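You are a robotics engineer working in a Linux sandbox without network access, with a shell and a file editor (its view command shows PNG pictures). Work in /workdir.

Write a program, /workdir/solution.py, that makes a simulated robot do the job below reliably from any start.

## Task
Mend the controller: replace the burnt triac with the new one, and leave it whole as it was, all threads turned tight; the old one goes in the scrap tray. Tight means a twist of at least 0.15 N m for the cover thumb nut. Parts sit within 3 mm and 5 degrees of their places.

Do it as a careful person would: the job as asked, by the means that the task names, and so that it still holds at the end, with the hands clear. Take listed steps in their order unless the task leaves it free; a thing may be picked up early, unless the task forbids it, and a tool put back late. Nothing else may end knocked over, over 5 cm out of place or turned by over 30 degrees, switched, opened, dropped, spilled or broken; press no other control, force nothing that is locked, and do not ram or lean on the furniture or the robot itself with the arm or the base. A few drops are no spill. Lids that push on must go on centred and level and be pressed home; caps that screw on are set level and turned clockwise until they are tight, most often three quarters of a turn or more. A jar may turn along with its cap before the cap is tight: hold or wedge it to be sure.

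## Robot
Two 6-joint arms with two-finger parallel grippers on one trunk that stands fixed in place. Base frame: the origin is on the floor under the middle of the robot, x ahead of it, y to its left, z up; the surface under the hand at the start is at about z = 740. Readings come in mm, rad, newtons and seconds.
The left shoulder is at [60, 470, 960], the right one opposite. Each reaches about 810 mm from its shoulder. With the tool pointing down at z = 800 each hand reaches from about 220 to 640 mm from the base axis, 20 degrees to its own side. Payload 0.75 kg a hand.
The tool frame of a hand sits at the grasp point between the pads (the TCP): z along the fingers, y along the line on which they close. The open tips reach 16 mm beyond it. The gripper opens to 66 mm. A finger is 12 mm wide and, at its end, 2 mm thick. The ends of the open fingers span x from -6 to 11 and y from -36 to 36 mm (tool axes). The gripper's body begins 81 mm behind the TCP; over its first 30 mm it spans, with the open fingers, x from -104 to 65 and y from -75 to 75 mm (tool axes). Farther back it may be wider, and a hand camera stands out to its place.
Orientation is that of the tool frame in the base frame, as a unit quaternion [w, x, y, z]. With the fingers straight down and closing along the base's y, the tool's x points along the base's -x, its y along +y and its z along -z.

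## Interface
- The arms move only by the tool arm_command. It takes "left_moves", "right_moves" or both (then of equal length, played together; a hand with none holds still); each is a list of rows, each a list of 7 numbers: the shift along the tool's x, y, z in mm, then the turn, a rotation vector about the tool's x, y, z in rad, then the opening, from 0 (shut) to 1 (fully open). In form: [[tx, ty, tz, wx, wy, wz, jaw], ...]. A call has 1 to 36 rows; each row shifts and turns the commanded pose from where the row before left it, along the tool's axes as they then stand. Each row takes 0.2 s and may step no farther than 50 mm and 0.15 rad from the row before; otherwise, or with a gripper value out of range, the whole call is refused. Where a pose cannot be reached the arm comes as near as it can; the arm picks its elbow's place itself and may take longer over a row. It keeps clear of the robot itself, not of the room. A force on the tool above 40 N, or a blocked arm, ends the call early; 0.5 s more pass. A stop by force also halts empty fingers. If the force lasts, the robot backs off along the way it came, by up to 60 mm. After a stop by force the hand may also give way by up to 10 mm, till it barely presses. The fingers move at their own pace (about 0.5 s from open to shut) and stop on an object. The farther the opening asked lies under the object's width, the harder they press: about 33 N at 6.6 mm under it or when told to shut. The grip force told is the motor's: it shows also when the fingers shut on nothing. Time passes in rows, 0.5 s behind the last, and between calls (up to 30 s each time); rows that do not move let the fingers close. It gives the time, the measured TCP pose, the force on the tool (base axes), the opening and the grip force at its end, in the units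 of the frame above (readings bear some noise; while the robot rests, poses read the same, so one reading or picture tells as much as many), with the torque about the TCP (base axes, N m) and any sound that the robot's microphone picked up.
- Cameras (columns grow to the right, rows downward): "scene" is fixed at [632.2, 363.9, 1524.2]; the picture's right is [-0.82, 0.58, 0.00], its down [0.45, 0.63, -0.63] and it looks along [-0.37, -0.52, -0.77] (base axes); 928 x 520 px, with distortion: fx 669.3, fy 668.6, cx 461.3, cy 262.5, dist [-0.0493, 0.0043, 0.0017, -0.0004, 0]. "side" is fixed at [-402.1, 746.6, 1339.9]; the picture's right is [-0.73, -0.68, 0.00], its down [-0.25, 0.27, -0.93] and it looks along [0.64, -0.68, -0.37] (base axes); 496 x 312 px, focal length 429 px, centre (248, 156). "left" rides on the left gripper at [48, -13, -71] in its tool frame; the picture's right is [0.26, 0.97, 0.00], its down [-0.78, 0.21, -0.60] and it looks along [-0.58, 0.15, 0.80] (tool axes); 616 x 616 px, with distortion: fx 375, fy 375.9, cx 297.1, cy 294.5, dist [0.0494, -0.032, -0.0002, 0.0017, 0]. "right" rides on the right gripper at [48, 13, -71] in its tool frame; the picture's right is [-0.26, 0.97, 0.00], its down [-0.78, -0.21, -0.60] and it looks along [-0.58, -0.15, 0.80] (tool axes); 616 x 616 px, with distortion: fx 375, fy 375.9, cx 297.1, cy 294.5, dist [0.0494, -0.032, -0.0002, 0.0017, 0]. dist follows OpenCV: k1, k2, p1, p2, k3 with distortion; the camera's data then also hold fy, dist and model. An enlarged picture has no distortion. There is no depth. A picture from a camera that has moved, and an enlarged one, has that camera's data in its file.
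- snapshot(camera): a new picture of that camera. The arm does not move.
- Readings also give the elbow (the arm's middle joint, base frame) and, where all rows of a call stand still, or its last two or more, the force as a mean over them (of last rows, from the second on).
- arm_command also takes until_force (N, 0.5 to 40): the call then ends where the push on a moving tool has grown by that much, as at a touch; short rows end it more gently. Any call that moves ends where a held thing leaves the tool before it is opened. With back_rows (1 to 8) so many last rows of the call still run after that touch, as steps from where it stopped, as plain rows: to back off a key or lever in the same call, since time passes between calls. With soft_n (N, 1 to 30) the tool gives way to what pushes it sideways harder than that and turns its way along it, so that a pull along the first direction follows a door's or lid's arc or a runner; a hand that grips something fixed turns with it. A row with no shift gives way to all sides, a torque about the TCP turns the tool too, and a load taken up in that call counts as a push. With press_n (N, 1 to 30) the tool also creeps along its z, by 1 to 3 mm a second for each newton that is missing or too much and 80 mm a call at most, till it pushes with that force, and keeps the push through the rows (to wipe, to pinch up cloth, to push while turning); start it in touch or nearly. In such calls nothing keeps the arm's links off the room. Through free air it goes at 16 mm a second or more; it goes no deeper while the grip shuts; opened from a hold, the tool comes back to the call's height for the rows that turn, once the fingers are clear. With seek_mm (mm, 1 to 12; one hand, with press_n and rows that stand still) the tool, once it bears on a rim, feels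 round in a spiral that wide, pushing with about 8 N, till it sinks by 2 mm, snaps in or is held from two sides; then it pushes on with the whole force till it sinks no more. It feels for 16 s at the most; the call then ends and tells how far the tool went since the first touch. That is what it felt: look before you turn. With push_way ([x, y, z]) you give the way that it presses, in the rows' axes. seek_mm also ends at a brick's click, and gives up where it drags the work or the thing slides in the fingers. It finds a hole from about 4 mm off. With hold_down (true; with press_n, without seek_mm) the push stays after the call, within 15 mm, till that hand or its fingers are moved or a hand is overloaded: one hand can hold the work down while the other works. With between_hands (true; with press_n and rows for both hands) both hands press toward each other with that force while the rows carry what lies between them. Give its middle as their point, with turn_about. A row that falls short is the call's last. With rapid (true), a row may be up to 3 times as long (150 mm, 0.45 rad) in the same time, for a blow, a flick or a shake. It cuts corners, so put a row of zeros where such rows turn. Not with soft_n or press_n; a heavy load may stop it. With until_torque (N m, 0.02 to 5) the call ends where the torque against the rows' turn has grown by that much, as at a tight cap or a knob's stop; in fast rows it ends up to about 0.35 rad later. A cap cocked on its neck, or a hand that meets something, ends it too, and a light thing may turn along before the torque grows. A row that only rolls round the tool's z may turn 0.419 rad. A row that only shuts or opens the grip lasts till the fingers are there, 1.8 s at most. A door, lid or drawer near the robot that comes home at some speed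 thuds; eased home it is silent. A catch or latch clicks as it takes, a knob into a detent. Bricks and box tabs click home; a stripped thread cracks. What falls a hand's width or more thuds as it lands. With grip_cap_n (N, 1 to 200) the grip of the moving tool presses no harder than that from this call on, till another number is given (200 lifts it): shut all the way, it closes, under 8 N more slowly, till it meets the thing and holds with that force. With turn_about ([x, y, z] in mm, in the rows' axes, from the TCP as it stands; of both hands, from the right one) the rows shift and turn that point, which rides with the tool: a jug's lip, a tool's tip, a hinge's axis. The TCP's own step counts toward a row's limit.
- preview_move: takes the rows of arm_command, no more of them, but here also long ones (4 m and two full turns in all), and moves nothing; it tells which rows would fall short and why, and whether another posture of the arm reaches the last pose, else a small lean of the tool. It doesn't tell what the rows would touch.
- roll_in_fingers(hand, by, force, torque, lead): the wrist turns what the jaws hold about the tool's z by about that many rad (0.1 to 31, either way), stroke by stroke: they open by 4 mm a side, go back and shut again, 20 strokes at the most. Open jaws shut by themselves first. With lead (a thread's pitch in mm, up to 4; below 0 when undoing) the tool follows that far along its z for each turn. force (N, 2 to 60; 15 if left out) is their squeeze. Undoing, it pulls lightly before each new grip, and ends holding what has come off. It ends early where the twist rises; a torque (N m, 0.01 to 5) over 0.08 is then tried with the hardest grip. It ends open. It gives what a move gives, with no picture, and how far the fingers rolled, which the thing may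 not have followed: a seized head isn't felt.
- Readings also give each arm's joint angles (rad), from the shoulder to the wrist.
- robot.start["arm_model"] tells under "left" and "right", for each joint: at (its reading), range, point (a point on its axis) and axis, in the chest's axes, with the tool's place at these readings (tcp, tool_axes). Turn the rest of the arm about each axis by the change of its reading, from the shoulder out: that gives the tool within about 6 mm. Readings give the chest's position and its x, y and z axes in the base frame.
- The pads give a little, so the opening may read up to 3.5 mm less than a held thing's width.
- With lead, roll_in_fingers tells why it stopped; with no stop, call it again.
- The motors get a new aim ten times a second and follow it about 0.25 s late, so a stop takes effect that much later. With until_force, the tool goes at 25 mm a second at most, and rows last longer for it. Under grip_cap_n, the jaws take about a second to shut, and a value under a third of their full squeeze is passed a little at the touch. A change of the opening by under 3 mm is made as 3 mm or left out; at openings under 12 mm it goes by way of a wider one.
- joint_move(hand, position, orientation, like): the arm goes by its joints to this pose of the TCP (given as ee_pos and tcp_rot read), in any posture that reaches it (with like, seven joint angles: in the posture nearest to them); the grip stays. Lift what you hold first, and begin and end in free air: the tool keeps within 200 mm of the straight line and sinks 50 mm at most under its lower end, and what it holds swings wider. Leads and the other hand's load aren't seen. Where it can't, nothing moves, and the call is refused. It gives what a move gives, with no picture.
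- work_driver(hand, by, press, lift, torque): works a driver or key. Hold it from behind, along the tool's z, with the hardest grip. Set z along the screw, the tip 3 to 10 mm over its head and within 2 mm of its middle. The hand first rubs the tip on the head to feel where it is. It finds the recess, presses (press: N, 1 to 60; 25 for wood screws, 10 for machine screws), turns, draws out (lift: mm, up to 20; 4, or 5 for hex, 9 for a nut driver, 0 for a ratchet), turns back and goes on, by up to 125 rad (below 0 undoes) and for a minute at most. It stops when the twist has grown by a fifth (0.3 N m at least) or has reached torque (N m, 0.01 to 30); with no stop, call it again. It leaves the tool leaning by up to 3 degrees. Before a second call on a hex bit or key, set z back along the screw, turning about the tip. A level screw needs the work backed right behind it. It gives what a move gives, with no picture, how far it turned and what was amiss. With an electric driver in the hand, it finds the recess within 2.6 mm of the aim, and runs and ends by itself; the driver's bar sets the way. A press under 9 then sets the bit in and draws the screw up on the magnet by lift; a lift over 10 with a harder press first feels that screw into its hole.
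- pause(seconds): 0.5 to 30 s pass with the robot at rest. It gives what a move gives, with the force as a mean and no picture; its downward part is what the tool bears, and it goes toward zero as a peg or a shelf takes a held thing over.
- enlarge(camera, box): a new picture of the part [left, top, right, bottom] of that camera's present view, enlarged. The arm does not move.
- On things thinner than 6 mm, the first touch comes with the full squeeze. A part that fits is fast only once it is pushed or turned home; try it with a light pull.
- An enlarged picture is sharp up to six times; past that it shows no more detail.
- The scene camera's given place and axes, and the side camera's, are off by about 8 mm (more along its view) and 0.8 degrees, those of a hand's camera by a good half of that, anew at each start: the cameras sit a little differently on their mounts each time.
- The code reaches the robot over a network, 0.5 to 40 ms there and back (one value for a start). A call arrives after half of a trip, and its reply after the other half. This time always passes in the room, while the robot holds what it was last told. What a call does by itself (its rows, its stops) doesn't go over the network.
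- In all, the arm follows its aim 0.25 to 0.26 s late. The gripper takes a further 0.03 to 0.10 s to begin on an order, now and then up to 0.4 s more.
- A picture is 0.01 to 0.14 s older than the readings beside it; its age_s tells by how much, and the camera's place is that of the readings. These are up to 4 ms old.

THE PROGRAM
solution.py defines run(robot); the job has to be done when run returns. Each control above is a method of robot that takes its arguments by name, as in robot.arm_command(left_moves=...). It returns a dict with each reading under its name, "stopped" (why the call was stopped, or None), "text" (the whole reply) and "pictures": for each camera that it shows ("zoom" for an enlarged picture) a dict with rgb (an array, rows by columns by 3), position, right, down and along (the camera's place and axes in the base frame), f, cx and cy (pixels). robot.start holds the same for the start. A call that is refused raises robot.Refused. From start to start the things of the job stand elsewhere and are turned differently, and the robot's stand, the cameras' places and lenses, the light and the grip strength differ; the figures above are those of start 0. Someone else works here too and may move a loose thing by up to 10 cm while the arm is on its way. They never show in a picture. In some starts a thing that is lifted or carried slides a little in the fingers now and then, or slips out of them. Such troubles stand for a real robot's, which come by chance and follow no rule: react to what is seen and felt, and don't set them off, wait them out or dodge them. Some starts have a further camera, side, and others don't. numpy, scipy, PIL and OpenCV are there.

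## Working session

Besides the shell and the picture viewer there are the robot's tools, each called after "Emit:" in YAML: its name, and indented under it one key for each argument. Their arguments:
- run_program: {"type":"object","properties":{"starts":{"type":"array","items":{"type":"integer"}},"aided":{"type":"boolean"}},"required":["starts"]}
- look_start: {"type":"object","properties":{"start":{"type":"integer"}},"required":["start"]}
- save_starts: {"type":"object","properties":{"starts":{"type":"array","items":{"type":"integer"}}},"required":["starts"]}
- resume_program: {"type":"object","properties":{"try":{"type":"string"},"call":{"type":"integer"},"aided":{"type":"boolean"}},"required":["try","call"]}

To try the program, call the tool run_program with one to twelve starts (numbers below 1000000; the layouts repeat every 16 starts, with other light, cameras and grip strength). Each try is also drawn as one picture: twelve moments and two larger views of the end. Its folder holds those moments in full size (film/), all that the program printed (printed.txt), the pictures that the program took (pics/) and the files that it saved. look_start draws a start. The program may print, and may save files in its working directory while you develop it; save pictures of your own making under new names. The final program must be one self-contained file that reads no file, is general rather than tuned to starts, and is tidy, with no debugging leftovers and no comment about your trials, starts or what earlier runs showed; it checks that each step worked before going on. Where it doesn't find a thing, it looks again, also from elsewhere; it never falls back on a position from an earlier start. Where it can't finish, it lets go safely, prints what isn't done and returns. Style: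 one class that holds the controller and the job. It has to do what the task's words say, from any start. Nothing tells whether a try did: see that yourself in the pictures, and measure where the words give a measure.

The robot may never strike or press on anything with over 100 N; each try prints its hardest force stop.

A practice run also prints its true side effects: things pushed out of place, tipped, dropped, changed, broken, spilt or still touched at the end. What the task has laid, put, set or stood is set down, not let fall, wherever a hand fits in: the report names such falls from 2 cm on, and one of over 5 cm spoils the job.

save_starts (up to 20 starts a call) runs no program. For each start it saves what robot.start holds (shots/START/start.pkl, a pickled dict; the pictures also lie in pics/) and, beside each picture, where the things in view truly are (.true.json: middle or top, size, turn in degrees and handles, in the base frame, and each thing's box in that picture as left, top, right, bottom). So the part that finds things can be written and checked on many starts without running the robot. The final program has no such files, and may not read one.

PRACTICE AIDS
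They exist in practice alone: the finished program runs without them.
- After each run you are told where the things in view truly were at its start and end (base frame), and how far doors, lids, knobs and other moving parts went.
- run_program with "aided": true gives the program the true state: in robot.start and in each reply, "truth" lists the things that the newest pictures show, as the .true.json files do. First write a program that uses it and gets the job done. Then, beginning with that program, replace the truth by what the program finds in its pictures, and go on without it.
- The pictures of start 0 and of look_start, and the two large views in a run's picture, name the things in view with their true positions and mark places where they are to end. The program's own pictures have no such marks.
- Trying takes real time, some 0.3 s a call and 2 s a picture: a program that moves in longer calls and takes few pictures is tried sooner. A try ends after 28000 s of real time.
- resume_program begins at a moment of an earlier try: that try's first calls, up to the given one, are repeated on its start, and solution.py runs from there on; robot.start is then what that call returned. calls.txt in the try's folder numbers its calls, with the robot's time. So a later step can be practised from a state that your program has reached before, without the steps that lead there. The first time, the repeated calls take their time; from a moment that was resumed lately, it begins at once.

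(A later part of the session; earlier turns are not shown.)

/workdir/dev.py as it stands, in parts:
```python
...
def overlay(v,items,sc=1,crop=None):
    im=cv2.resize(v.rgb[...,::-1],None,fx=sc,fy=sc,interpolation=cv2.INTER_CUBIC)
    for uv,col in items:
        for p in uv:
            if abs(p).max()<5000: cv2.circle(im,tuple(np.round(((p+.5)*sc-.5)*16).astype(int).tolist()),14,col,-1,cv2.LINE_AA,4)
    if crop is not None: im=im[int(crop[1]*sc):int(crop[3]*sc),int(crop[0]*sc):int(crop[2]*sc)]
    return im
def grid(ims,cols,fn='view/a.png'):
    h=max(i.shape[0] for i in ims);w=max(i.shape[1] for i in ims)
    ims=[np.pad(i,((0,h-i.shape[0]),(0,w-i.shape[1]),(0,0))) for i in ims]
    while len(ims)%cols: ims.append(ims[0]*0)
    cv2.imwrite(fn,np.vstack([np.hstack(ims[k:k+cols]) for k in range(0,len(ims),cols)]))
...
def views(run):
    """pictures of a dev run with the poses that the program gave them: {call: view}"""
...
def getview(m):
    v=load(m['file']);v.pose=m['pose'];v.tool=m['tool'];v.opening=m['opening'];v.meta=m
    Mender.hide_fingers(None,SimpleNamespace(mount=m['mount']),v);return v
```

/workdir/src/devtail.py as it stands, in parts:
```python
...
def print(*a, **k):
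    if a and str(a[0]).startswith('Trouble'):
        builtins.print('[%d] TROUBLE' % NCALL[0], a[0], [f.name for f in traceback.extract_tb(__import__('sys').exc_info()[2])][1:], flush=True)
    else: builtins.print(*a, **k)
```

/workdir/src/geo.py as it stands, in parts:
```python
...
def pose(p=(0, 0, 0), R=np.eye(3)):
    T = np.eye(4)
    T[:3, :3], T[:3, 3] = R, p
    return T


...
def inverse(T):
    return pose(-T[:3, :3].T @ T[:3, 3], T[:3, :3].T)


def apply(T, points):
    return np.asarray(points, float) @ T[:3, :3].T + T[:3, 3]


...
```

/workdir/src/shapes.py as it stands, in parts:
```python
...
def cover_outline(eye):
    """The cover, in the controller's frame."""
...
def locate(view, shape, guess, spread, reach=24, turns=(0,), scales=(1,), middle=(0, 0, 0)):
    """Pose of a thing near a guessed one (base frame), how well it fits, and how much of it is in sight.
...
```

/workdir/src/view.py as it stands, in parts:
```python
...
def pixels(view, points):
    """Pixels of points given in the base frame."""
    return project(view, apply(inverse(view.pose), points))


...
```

```bash
cd /workdir; grep -v 'TRUTH\|CHECKP\|workplace\|stroke -\?5.6' runs/031_start2/printed.txt | cut -c1-190 | head -64;  grep -v 'TRUTH\|CHECKP\|workplace\|stroke -\?5.6' runs/031_start0/printed.txt | cut -c1-190 | head -20; sed -n 232,250p runs/031_start2/calls.txt | cut -c1-200
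```

```text
[0] ===== 0 find the controller
[6] camera left [ 2.58 -6.84 -4.08] [-1.78  5.91  5.72] [1.   1.   1.   0.98]
[12] camera right [-7.02 -4.78  7.45] [3.98 2.39 0.48] [1. 1. 1. 1.]
[14] controller? 0.665 0.833 [445.44 -53.43 750.46] 3.070
[14] controller? 0.923 0.833 [444.98 -53.29 751.06] -0.071
[14] mat 0.989 0.464 [ 0.08 -0.05 -0.87  0.   -0.    0.  ]
[28] arm right 6 [  0.01  -0.31  -0.41  -4.86   2.16 -67.14   0.     0.     0.01  -1.5    0.98   0.  ] rms [0.29 0.53 0.28 0.23 0.32 0.13] box [444.13 -47.73 749.86] -0.002
[39] arm left 5 [ -6.77   0.38  -0.26  31.79 -21.06 -11.25  -1.69   1.21  -0.65   2.37  -1.51   0.75] rms [0.39 0.46 0.27 0.16 0.16 0.21] box [444.13 -47.73 749.86] -0.002
[40] ===== 1 find the new triac and the tray
[42]   spot tray [450.29 159.88] 84.558 103.857 0.958 1.000
[42] found tray [452.38 158.88 752.67] [ 0.    0.   90.03]
[46]   spot new triac [295.    86.94] 23.423 30.837 0.898 1.000
[46]   spot new triac [295.    86.94] 23.423 30.837 0.430 1.000
[46]   spot new triac [295.    86.94] 23.423 30.837 0.579 1.000
[46]   spot new triac [295.    86.94] 23.423 30.837 0.430 1.000
[46] found new triac [293.24  87.22 755.14] [ 31.71 -85.89  31.71]
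[48] ===== 2 bring the controller within reach
[50] controller 0.888 0.775 [ 0.37  0.05 -0.41 -0.09 -0.29 -0.15]
[54] gripped 57.600
[59] controller 0.914 0.777 [-0.33 -0.96  0.24 -0.12 -0.32 -0.05]
[59] slid [-5.76  6.9   0.12  0.    0.    0.56] [388.36 -85.83 749.99]
[60] ===== 3 pull the knob off
[63] controller 0.866 0.499 [-0.53 -0.66  0.05  0.15  0.03  0.03]
[69] controller 0.789 0.695 [ 0.89  0.89 -0.48 -0.07 -0.13 -0.14]
[76] gripped 32.100
[78] !! None ['heard: pop']
[92] controller 0.932 0.528 [ 0.28 -0.19  0.14 -0.2  -0.33  0.17]
[94] hold knob 0.857 0.787 [ 0.97 -0.09 -0.89 -0.04  0.34 -0.01]
[97] put knob [-1.08 -1.06  0.47  0.2   0.02  0.1 ]
[101] ===== 4 unscrew the right nut
[103] controller 0.926 0.879 [ 0.21 -0.09 -0.06 -0.05 -0.15  0.01]
[153] comes off 0.737 0.322 0.177 9.598
[156] hold right nut 0.871 0.833 [-0.25 -0.04 -1.14 -0.15 -0.33  0.01]
[158] put right nut [-1.   -0.91  0.91 -0.23  0.13  0.16]
[162] ===== 5 unscrew the left nut
[164] controller 0.912 0.407 [-0.56  0.21 -0.22 -0.17 -0.11 -0.2 ]
[218] comes off 0.705 0.287 1.384 9.198
[221] hold left nut 0.897 0.810 [ 0.98 -0.03  1.24 -0.09 -0.77  0.  ]
[224] put left nut [-1.25 -0.14  1.09 -0.12 -0.05 -0.02]
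[228] ===== 6 lift the cover off
[230] controller 1.000 0.765 [-2.18  2.64  0.2  -0.1  -0.14 -0.01]
[238] gripped 57.000
[242] !! stopped in row 3 (right hand): the held thing left the tool; the commanded pose is now the measured one []
[246] TROUBLE Trouble: the cover has slipped. ['take_cover_off', 'lay_aside', 'park', 'put_down', 'hover_with', 'check_hold']
[257]   spot cover [393.48 -75.35] 73.307 191.293 0.375 0.922
[261]   spot cover [ 417.95 -111.97] 28.254 110.226 0.056 0.694
[265]   spot cover [412.54 -85.19] 72.392 188.169 0.331 1.000
[267] TROUBLE Trouble: the cover is not to be found. ['recover', 'search']
[275]   spot cover [393.53 -75.5 ] 73.053 191.000 0.386 0.912
[283]   spot cover [411.96 -85.27] 72.517 186.506 0.331 1.000
[285] TROUBLE Trouble: the cover is not to be found. ['recover', 'search']
[293]   spot cover [393.78 -75.7 ] 73.200 190.881 0.375 0.938
[297]   spot cover [ 418.17 -114.83] 26.796 103.796 0.072 0.681
[301]   spot cover [407.28 -85.2 ] 81.719 186.123 0.340 1.000
[303] TROUBLE Trouble: the cover is not to be found. ['recover', 'search']
[311]   spot cover [393.94 -75.05] 73.400 191.218 0.375 0.922
[315]   spot cover [ 418.41 -112.35] 27.495 106.507 0.066 0.687
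[319]   spot cover [407.16 -84.81] 81.540 187.442 0.334 1.000
[321] TROUBLE Trouble: the cover is not to be found. ['recover', 'search']
NOT DONE lift the cover off
[0] ===== 0 find the controller
[6] camera left [-5.05 -0.93  3.79] [ 3.67  3.49 -3.09] [1.   0.99 1.   0.97]
[12] camera right [-2.8   2.04 -0.65] [0.09 0.43 3.33] [1.   0.96 1.   0.94]
[14] controller? 0.890 0.956 [437.15 -97.14 747.3 ] 0.011
[14] controller? 0.688 0.958 [437.15 -97.13 747.31] -3.131
[14] mat 0.994 0.436 [-0.25 -0.12 -0.71  0.    0.    0.  ]
[28] arm right 6 [  0.06  -0.45  -9.17 -26.23  -6.27  21.08  -0.     0.     0.01  -0.65   6.82   0.01] rms [0.96 1.   0.82 1.06 0.61 0.58] box [ 449.87 -100.31  749.9 ] -0.004
[39] arm left 5 [  0.15  -4.01  -9.91  -4.24  10.11 -14.87   4.49  -3.55  -4.6    3.81   1.26  -0.02] rms [0.51 1.13 0.79 0.88 0.75 1.33] box [ 449.87 -100.31  749.9 ] -0.004
[40] ===== 1 find the new triac and the tray
[42]   spot tray [418.29 110.71] 83.700 104.044 0.873 1.000
[42] found tray [416.87 109.39 757.58] [ 0.    0.   -8.01]
[44]   spot new triac [327.19  49.05] 14.761 22.766 0.412 0.571
[44]   spot new triac [327.19  49.05] 14.761 22.766 0.721 0.566
[44]   spot new triac [327.19  49.05] 14.761 22.766 0.780 0.641
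[44]   spot new triac [327.19  49.05] 14.761 22.766 0.721 0.566
[44] found new triac [322.26  51.52 764.87] [ 85.78 -32.11 -32.11]
[46] ===== 2 bring the controller within reach
[48] controller 0.903 0.789 [ 1.68  0.65 -0.62  0.17 -0.34 -0.93]
[53] gripped 58.000
[58] controller 0.900 0.790 [-0.42 -1.47  0.78  0.   -0.38  0.61]
232 308.6 s arm_command
233 309.6 s arm_command
234 310.5 s arm_command
235 311.4 s arm_command
236 312.3 s arm_command
237 313.2 s arm_command
238 314.7 s arm_command
239 315.8 s arm_command
240 316.9 s arm_command
241 318.0 s arm_command
242 319.3 s arm_command
243 320.4 s arm_command
244 321.2 s arm_command
245 322.0 s joint_move
246 324.1 s arm_command
247 325.0 s arm_command
248 325.9 s arm_command
249 327.3 s arm_command
250 328.0 s arm_command
```

```bash
cd /workdir; cat > a26.py <<'E'
from dev import *
ims=[]
for run,ns in (('031_start6',(147,211,220)),('031_start1',(142,204)),('031_start2',(218,))):
    V=views('runs/'+run)
    for n in ns:
        m=V[n]; v=getview(m)
        f=locate(v,cover_outline,m['box'],[4,4,8,.08,.08,.04],40)
        rows=cover_outline(apply(inverse(f.pose),v.pose[:3,3]))
        ims.append(overlay(v,[(pixels(v,apply(f.pose,rows[:,:3])),(0,0,255)),(pixels(v,apply(m['box'],rows[:,:3])),(255,255,0))],0.8))
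        print(run,n,f.fit,f.seen)
grid(ims,3)
E
python3 a26.py
```

```text
031_start6 147 0.8251748251748252 0.46579804560260585
031_start6 211 0.39473684210526316 0.3713355048859935
031_start6 220 0.6259541984732825 0.42671009771986973
031_start1 142 0.8380281690140845 0.46254071661237783
031_start1 204 0.7247706422018348 0.3550488599348534
031_start2 218 0.7045454545454546 0.28664495114006516
```

View /workdir/view/a.png

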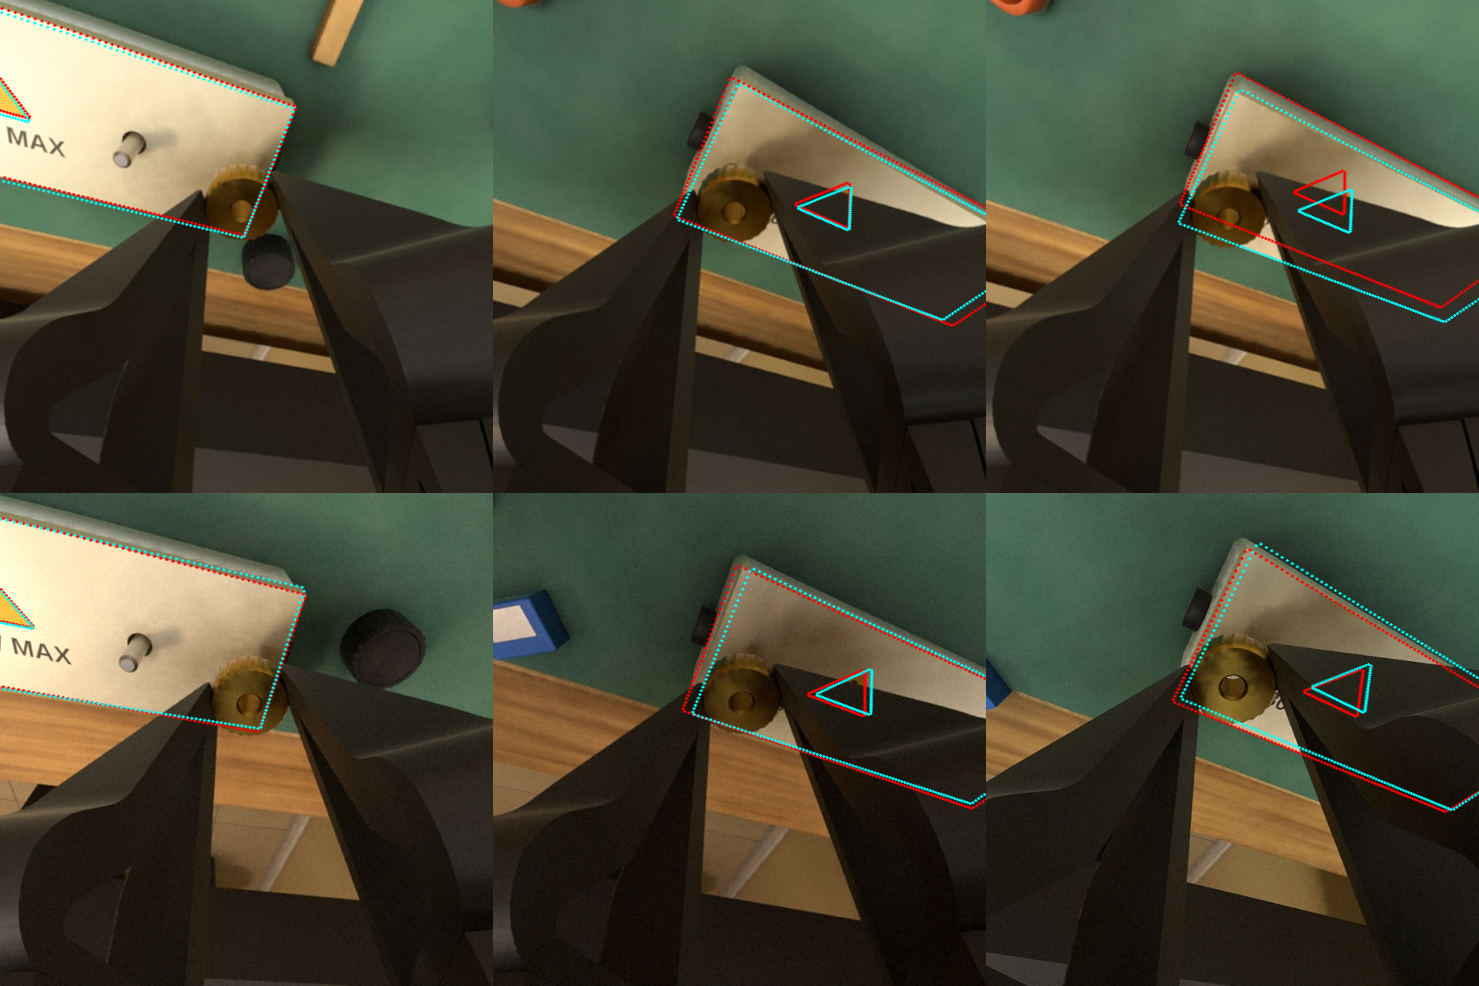

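```bash
cd /workdir; ls; wc -l src/*.py; cat build.py; cat src/head.py src/geo.py
```

```text
a1.py
a10.py
a11.py
a12.py
a13.py
a14.py
a15.py
a16.py
a17.py
a18.py
a19.py
a2.py
a20.py
a21.py
a22.py
a23.py
a24.py
a25.py
a26.py
a3.py
a4.py
a5.py
a6.py
a7.py
a8.py
a9.py
ba.py
build.py
dev.py
e1.py
e10.py
e11.py
e12.py
e13.py
e14.py
e15.py
e16.py
e17.py
e18.py
e19.py
e2.py
e20.py
e21.py
e22.py
e3.py
e4.py
e5.py
e6.py
e7.py
e8.py
e9.py
full.py
kin.py
lib0.py
mont.py
pics
runs
shots
solution.py
src
src_old1
src_old2
start0
view
vis0.py
vis1.py
  192 src/arm.py
   64 src/devtail.py
   73 src/geo.py
    9 src/head.py
  366 src/job.py
  283 src/shapes.py
  376 src/steps.py
  206 src/view.py
  214 src/work.py
 1783 total
import sys,base64,pickle
# build.py script.py [checkpoint.pkl]
s=''.join(open(f'src/{f}.py').read() for f in('head','geo','view','shapes','arm','job','work','steps','devtail'))
if len(sys.argv)>2:
    b=open(sys.argv[2],'rb').read();s+='BLOB = %r\n'%base64.b64encode(b);print('resume at call',pickle.loads(b)[0])
open('solution.py','w').write(s+open(sys.argv[1]).read())
"""Replace the burnt triac of the controller and put the controller together again."""
from types import SimpleNamespace

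import cv2
import numpy as np
from scipy.optimize import least_squares
from scipy.spatial.transform import Rotation


# ---------------------------------------------------------------- geometry

UP = np.array([0.0, 0.0, 1.0])


def rot(vec):
    """Rotation matrix of a rotation vector."""
    return cv2.Rodrigues(np.asarray(vec, float))[0]


def rotvec(R):
    return Rotation.from_matrix(R).as_rotvec()


def pose(p=(0, 0, 0), R=np.eye(3)):
    T = np.eye(4)
    T[:3, :3], T[:3, 3] = R, p
    return T


def twist(x):
    """Pose from a shift and a rotation vector."""
    return pose(x[:3], rot(x[3:6]))


def inverse(T):
    return pose(-T[:3, :3].T @ T[:3, 3], T[:3, :3].T)


def apply(T, points):
    return np.asarray(points, float) @ T[:3, :3].T + T[:3, 3]


def unit(v):
    v = np.asarray(v, float)
    return v / (np.linalg.norm(v, axis=-1, keepdims=True) + 1e-12)


def wrap(angle, period=2 * np.pi):
    return (angle + period / 2) % period - period / 2


def flat(p, yaw=0.0):
    """Upright pose at p."""
    return pose(p, rot(UP * yaw))


def raised(T, height):
    return pose(UP * height) @ T


def yaw_of(T):
    return np.arctan2(T[1, 0] - T[0, 1], T[0, 0] + T[1, 1])


def tilt_of(T):
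    return np.arccos(np.clip(T[2, 2], -1, 1))


def minimise(residuals, x, rounds=6):
    """Least squares by Gauss-Newton steps: the parameters and their residuals."""
    x = np.array(x, float)
    for _ in range(rounds):
        r = residuals(x)
        J = np.array([(residuals(x + step) - r) / 1e-5 for step in np.eye(len(x)) * 1e-5]).T
        x = x - np.linalg.lstsq(J, r, rcond=None)[0]
    return x, residuals(x)


def square_up(T):
    return pose(T[:3, 3], Rotation.from_matrix(T[:3, :3]).as_matrix())
```

```bash
cd /workdir; cat src/view.py
```

```text
# ---------------------------------------------------------------- pictures

def make_view(picture):
    """One picture with its lens. Pixel centres lie on whole numbers."""
    rgb = np.ascontiguousarray(picture['rgb'])
    image = cv2.GaussianBlur(rgb.astype(np.float32), (0, 0), 0.8)
    told = square_up(pose(picture['position'], np.c_[picture['right'], picture['down'], picture['along']]))
    return SimpleNamespace(
        rgb=rgb, image=image, log=np.log(image + 10), size=np.array(rgb.shape[1::-1]),
        f=np.array([picture['f'], picture.get('fy', picture['f'])], float),
        c=np.array([picture['cx'], picture['cy']], float) - 0.5,
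        dist=np.array(picture.get('dist', np.zeros(5)), float),
        told=told, pose=told, hidden=np.zeros(rgb.shape[:2], np.uint8), slopes={})


def project(view, points):
    """Pixels of points given in the camera's frame."""
    z = np.maximum(points[..., 2], 1.0)
    x, y = points[..., 0] / z, points[..., 1] / z
    r = np.minimum(x * x + y * y, 2.0)
    k1, k2, p1, p2, k3 = view.dist
    g = 1 + r * (k1 + r * (k2 + r * k3))
    return np.stack([x * g + 2 * p1 * x * y + p2 * (r + 2 * x * x),
                     y * g + p1 * (r + 2 * y * y) + 2 * p2 * x * y], -1) * view.f + view.c


def pixels(view, points):
    """Pixels of points given in the base frame."""
    return project(view, apply(inverse(view.pose), points))


def rays(view, uv):
    K = np.array([[view.f[0], 0, view.c[0]], [0, view.f[1], view.c[1]], [0, 0, 1]])
    xy = cv2.undistortPoints(np.array(uv, float).reshape(-1, 1, 2), K, view.dist).reshape(-1, 2)
    return np.c_[xy, np.ones(len(xy))]


def on_level(view, uv, z):
    """Where the rays of these pixels meet the height z."""
    d, o = rays(view, uv) @ view.pose[:3, :3].T, view.pose[:3, 3]
    return o + d * ((z - o[2]) / np.minimum(d[:, 2], -1e-3))[:, None]


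def in_sight(view, uv, margin=3):
    inside = ((uv >= margin) & (uv < view.size - margin)).all(-1)
    q = np.clip(np.round(uv), 0, view.size - 1).astype(int)
    return inside & (view.hidden[q[..., 1], q[..., 0]] == 0)


def hull_mask(view, points, grow=0):
    """Mask of the convex hull of points given in the camera's frame."""
    mask = np.zeros_like(view.hidden)
    hull = cv2.convexHull(np.clip(np.round(project(view, points)), -20000, 20000).astype(np.int32))
    cv2.fillConvexPoly(mask, hull, 1)
    if grow:
        cv2.polylines(mask, [hull], True, 1, 2 * grow)
    return mask


def slope(view, tone):
    """Smoothed gradient of a mix of the logarithmic colour channels."""
    key = tuple(tone)
    if key not in view.slopes:
        mix = cv2.GaussianBlur(view.log @ np.array(tone, np.float32), (0, 0), 1.6)
        view.slopes[key] = np.stack([cv2.Sobel(mix, -1, 1, 0), cv2.Sobel(mix, -1, 0, 1)], -1) / 8
    return view.slopes[key]


# An outline is an array with a row for each edge point: its place, the edge's
# direction, a direction into the surface that the edge bounds, and the tone:
# the mix of colour channels that is higher on that surface than beside it.
BRIGHT = (0.33, 0.34, 0.33)
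DARK = (-0.33, -0.34, -0.33)
YELLOW = (0.7, 0.3, -1.0)
BLUE = (-0.5, -0.5, 1.0)
GREEN = (-1.0, 1.0, 0.0)
RED = (1.0, -1.0, 0.0)
ANY = (0.0, 0.0, 0.0)


def edge_rows(places, along, inward, tone):
    places = np.asarray(places, float)
    return np.hstack([places] + [np.broadcast_to(v, places.shape) for v in (unit(along), unit(inward), tone)])


def line(a, b, inner, tone, step=2.0, trim=1.0):
    """Straight edge from a to b; inner is any point of the surface that it bounds."""
    a, b = np.array(a, float), np.array(b, float)
    length = np.linalg.norm(b - a)
    along = (b - a) / length
    inward = np.array(inner, float) - a
    steps = np.linspace(trim, length - trim, max(2, int(length / step)))
    return edge_rows(a + steps[:, None] * along, along, inward - along * (inward @ along), tone)


def polygon(corners, tone, step=2.0, trim=1.0):
    middle = np.mean(corners, axis=0)
    return np.vstack([line(a, b, middle, tone, step, trim) for a, b in zip(corners, np.roll(corners, -1, 0))])


def circle(centre, radius, tone, count=32):
    a = np.arange(count) * 2 * np.pi / count
    out = np.c_[np.cos(a), np.sin(a), 0 * a]
    return edge_rows(centre + radius * out, np.cross(UP, out), -out, tone)


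def rectangle(x, y, z):
    return np.array([[-x, -y, z], [x, -y, z], [x, y, z], [-x, y, z]], float)


def image_edges(view, rows, T):
    """Pixels and inward normals of an outline whose pose in the camera is T."""
    uv = project(view, apply(T, rows[:, :3]))
    along = unit(project(view, apply(T, rows[:, :3] + 0.1 * rows[:, 3:6])) - uv)
    inward = project(view, apply(T, rows[:, :3] + 0.1 * rows[:, 6:9])) - uv
    normal = along[:, ::-1] * [1, -1]
    return uv, normal * np.where((normal * inward).sum(1) < 0, -1, 1)[:, None]


def nearest_edges(view, uv, normal, tones, reach):
    """Search along each normal for an edge of the expected tone: offsets, and which were found."""
    s = np.arange(-reach - 1.5, reach + 1.6, 0.5)
    line_points = uv[:, None] + s[None, :, None] * normal[:, None]
    profile = 0
    for side in (-1, 0, 1):
        grid = (line_points + side * (normal[:, ::-1] * [1, -1])[:, None]).astype(np.float32)
        profile = profile + cv2.remap(view.image, grid[..., 0], grid[..., 1], cv2.INTER_LINEAR,
                                      borderMode=cv2.BORDER_REPLICATE) / 3
    change = profile[:, 2:] - profile[:, :-2]
    strength = np.linalg.norm(change, axis=2)
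    relative = change / (profile[:, 1:-1] + 10)
    toned = np.where(np.abs(tones).sum(1)[:, None] > 0, (relative * tones[:, None]).sum(2),
                     np.abs(relative).max(2))
    peak = (strength[:, 1:-1] >= strength[:, 2:]) & (strength[:, 1:-1] > strength[:, :-2])
    peak &= (toned[:, 1:-1] > 0.018) & (strength[:, 1:-1] > 1.8)
    score = peak * np.minimum(toned[:, 1:-1], 0.12) * np.exp(-(s[2:-2] / reach) ** 2)
    best, rows = score.argmax(1) + 1, np.arange(len(uv))
    a, b, c = strength[rows, best - 1], strength[rows, best], strength[rows, best + 1]
    offset = s[best + 1] + 0.25 * (a - c) / np.minimum(a - 2 * b + c, -1e-6)
    found = score.max(1) > 0
    return np.where(found, offset, 0), found


def best_shifts(view, rows, T, reach, count=2):
    """Image shifts, with scores, at which the outline best meets edges of its tones."""
    toned = np.abs(rows[:, 9:]).sum(1) > 0
    rows = rows[toned] if toned.any() else rows
    rows = rows[::max(1, len(rows) // 110)]
    uv, normal = image_edges(view, rows, T)
    steps = np.arange(-(reach // 2), reach // 2 + 1) * 2
    u = np.round(uv[:, 0]).astype(int)[:, None, None] + steps[None, None, :]
    v = np.round(uv[:, 1]).astype(int)[:, None, None] + steps[None, :, None]
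    inside = (u > 0) & (u < view.size[0]) & (v > 0) & (v < view.size[1])
    index = np.clip(v, 0, view.size[1] - 1) * view.size[0] + np.clip(u, 0, view.size[0] - 1)
    inside &= view.hidden.ravel()[index] == 0
    total = np.zeros(index.shape[1:], np.float32)
    for tone in np.unique(rows[:, 9:], axis=0):
        k = (rows[:, 9:] == tone).all(1)
        g = slope(view, tone if tone.any() else DARK).reshape(-1, 2).take(index[k], axis=0)
        nx, ny = normal[k].astype(np.float32).T[:, :, None, None]
        across, along = g[..., 0] * nx + g[..., 1] * ny, g[..., 0] * ny - g[..., 1] * nx
        across = across if tone.any() else np.abs(across)
        total += (np.clip(across - 1.5 * np.abs(along), 0, 0.05) * inside[k]).sum(0)
    peaks = np.where(total == cv2.dilate(total, np.ones((5, 5))), total, 0).ravel()
    return [(peaks[k] / (0.05 * len(rows)), np.array([steps[k % len(steps)], steps[k // len(steps)]]))
            for k in np.argsort(-peaks)[:count]]


def fit_outlines(parts, x, prior, reaches=(6, 4, 3, 2, 2)):
    """Fit the parameters x so that outlines lie on the pictures' edges.

    parts: (view, shape, place) with shape(eye) the outline as seen from the eye, in the
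    thing's own frame, and place(x) the thing's pose in that camera. prior(x): further
    residuals, in units of their spread. Gives x, and for each part the share of its
    points in sight that lie on an edge and the share of its points that are in sight.
    """
    x = np.array(x, float)
    for reach in reaches:
        matches = []
        for view, shape, place in parts:
            T = place(x)
            rows = shape(inverse(T)[:3, 3])
            uv, normal = image_edges(view, rows, T)
            offset, found = nearest_edges(view, uv, normal, rows[:, 9:], reach)
            seen = in_sight(view, uv)
            matches.append((rows[:, :3], uv + offset[:, None] * normal, normal, found & seen, seen))

        def residuals(x):
            return np.concatenate([((project(view, apply(place(x), m[0])) - m[1]) * m[2]).sum(1)
                                   for (view, _, place), m in zip(parts, matches)] + [prior(x)])

        found = np.concatenate([m[3] for m in matches])
        r = residuals(x)
        J = np.array([(residuals(x + step) - r) / 1e-4 for step in np.eye(len(x)) * 1e-4]).T
        dx = np.zeros(len(x))
        for spread in (0.6, 0.4, 0.3, 0.25):
            left = (r + J @ dx)[:len(found)]
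            w = np.r_[found / (1 + (left / (spread * reach)) ** 2) ** 2 / (0.5 * reach) ** 2,
                      np.ones(len(r) - len(found))]
            dx = -np.linalg.solve(J.T @ (J * w[:, None]) + 1e-9 * np.eye(len(x)), J.T @ (w * r))
        x = x + dx
    good = np.split(found & (np.abs(r + J @ dx)[:len(found)] < 0.45 * reaches[-1]),
                    np.cumsum([len(m[3]) for m in matches])[:-1])
    return x, [(g.sum() / max(m[4].sum(), 1), m[4].mean()) for g, m in zip(good, matches)]
```

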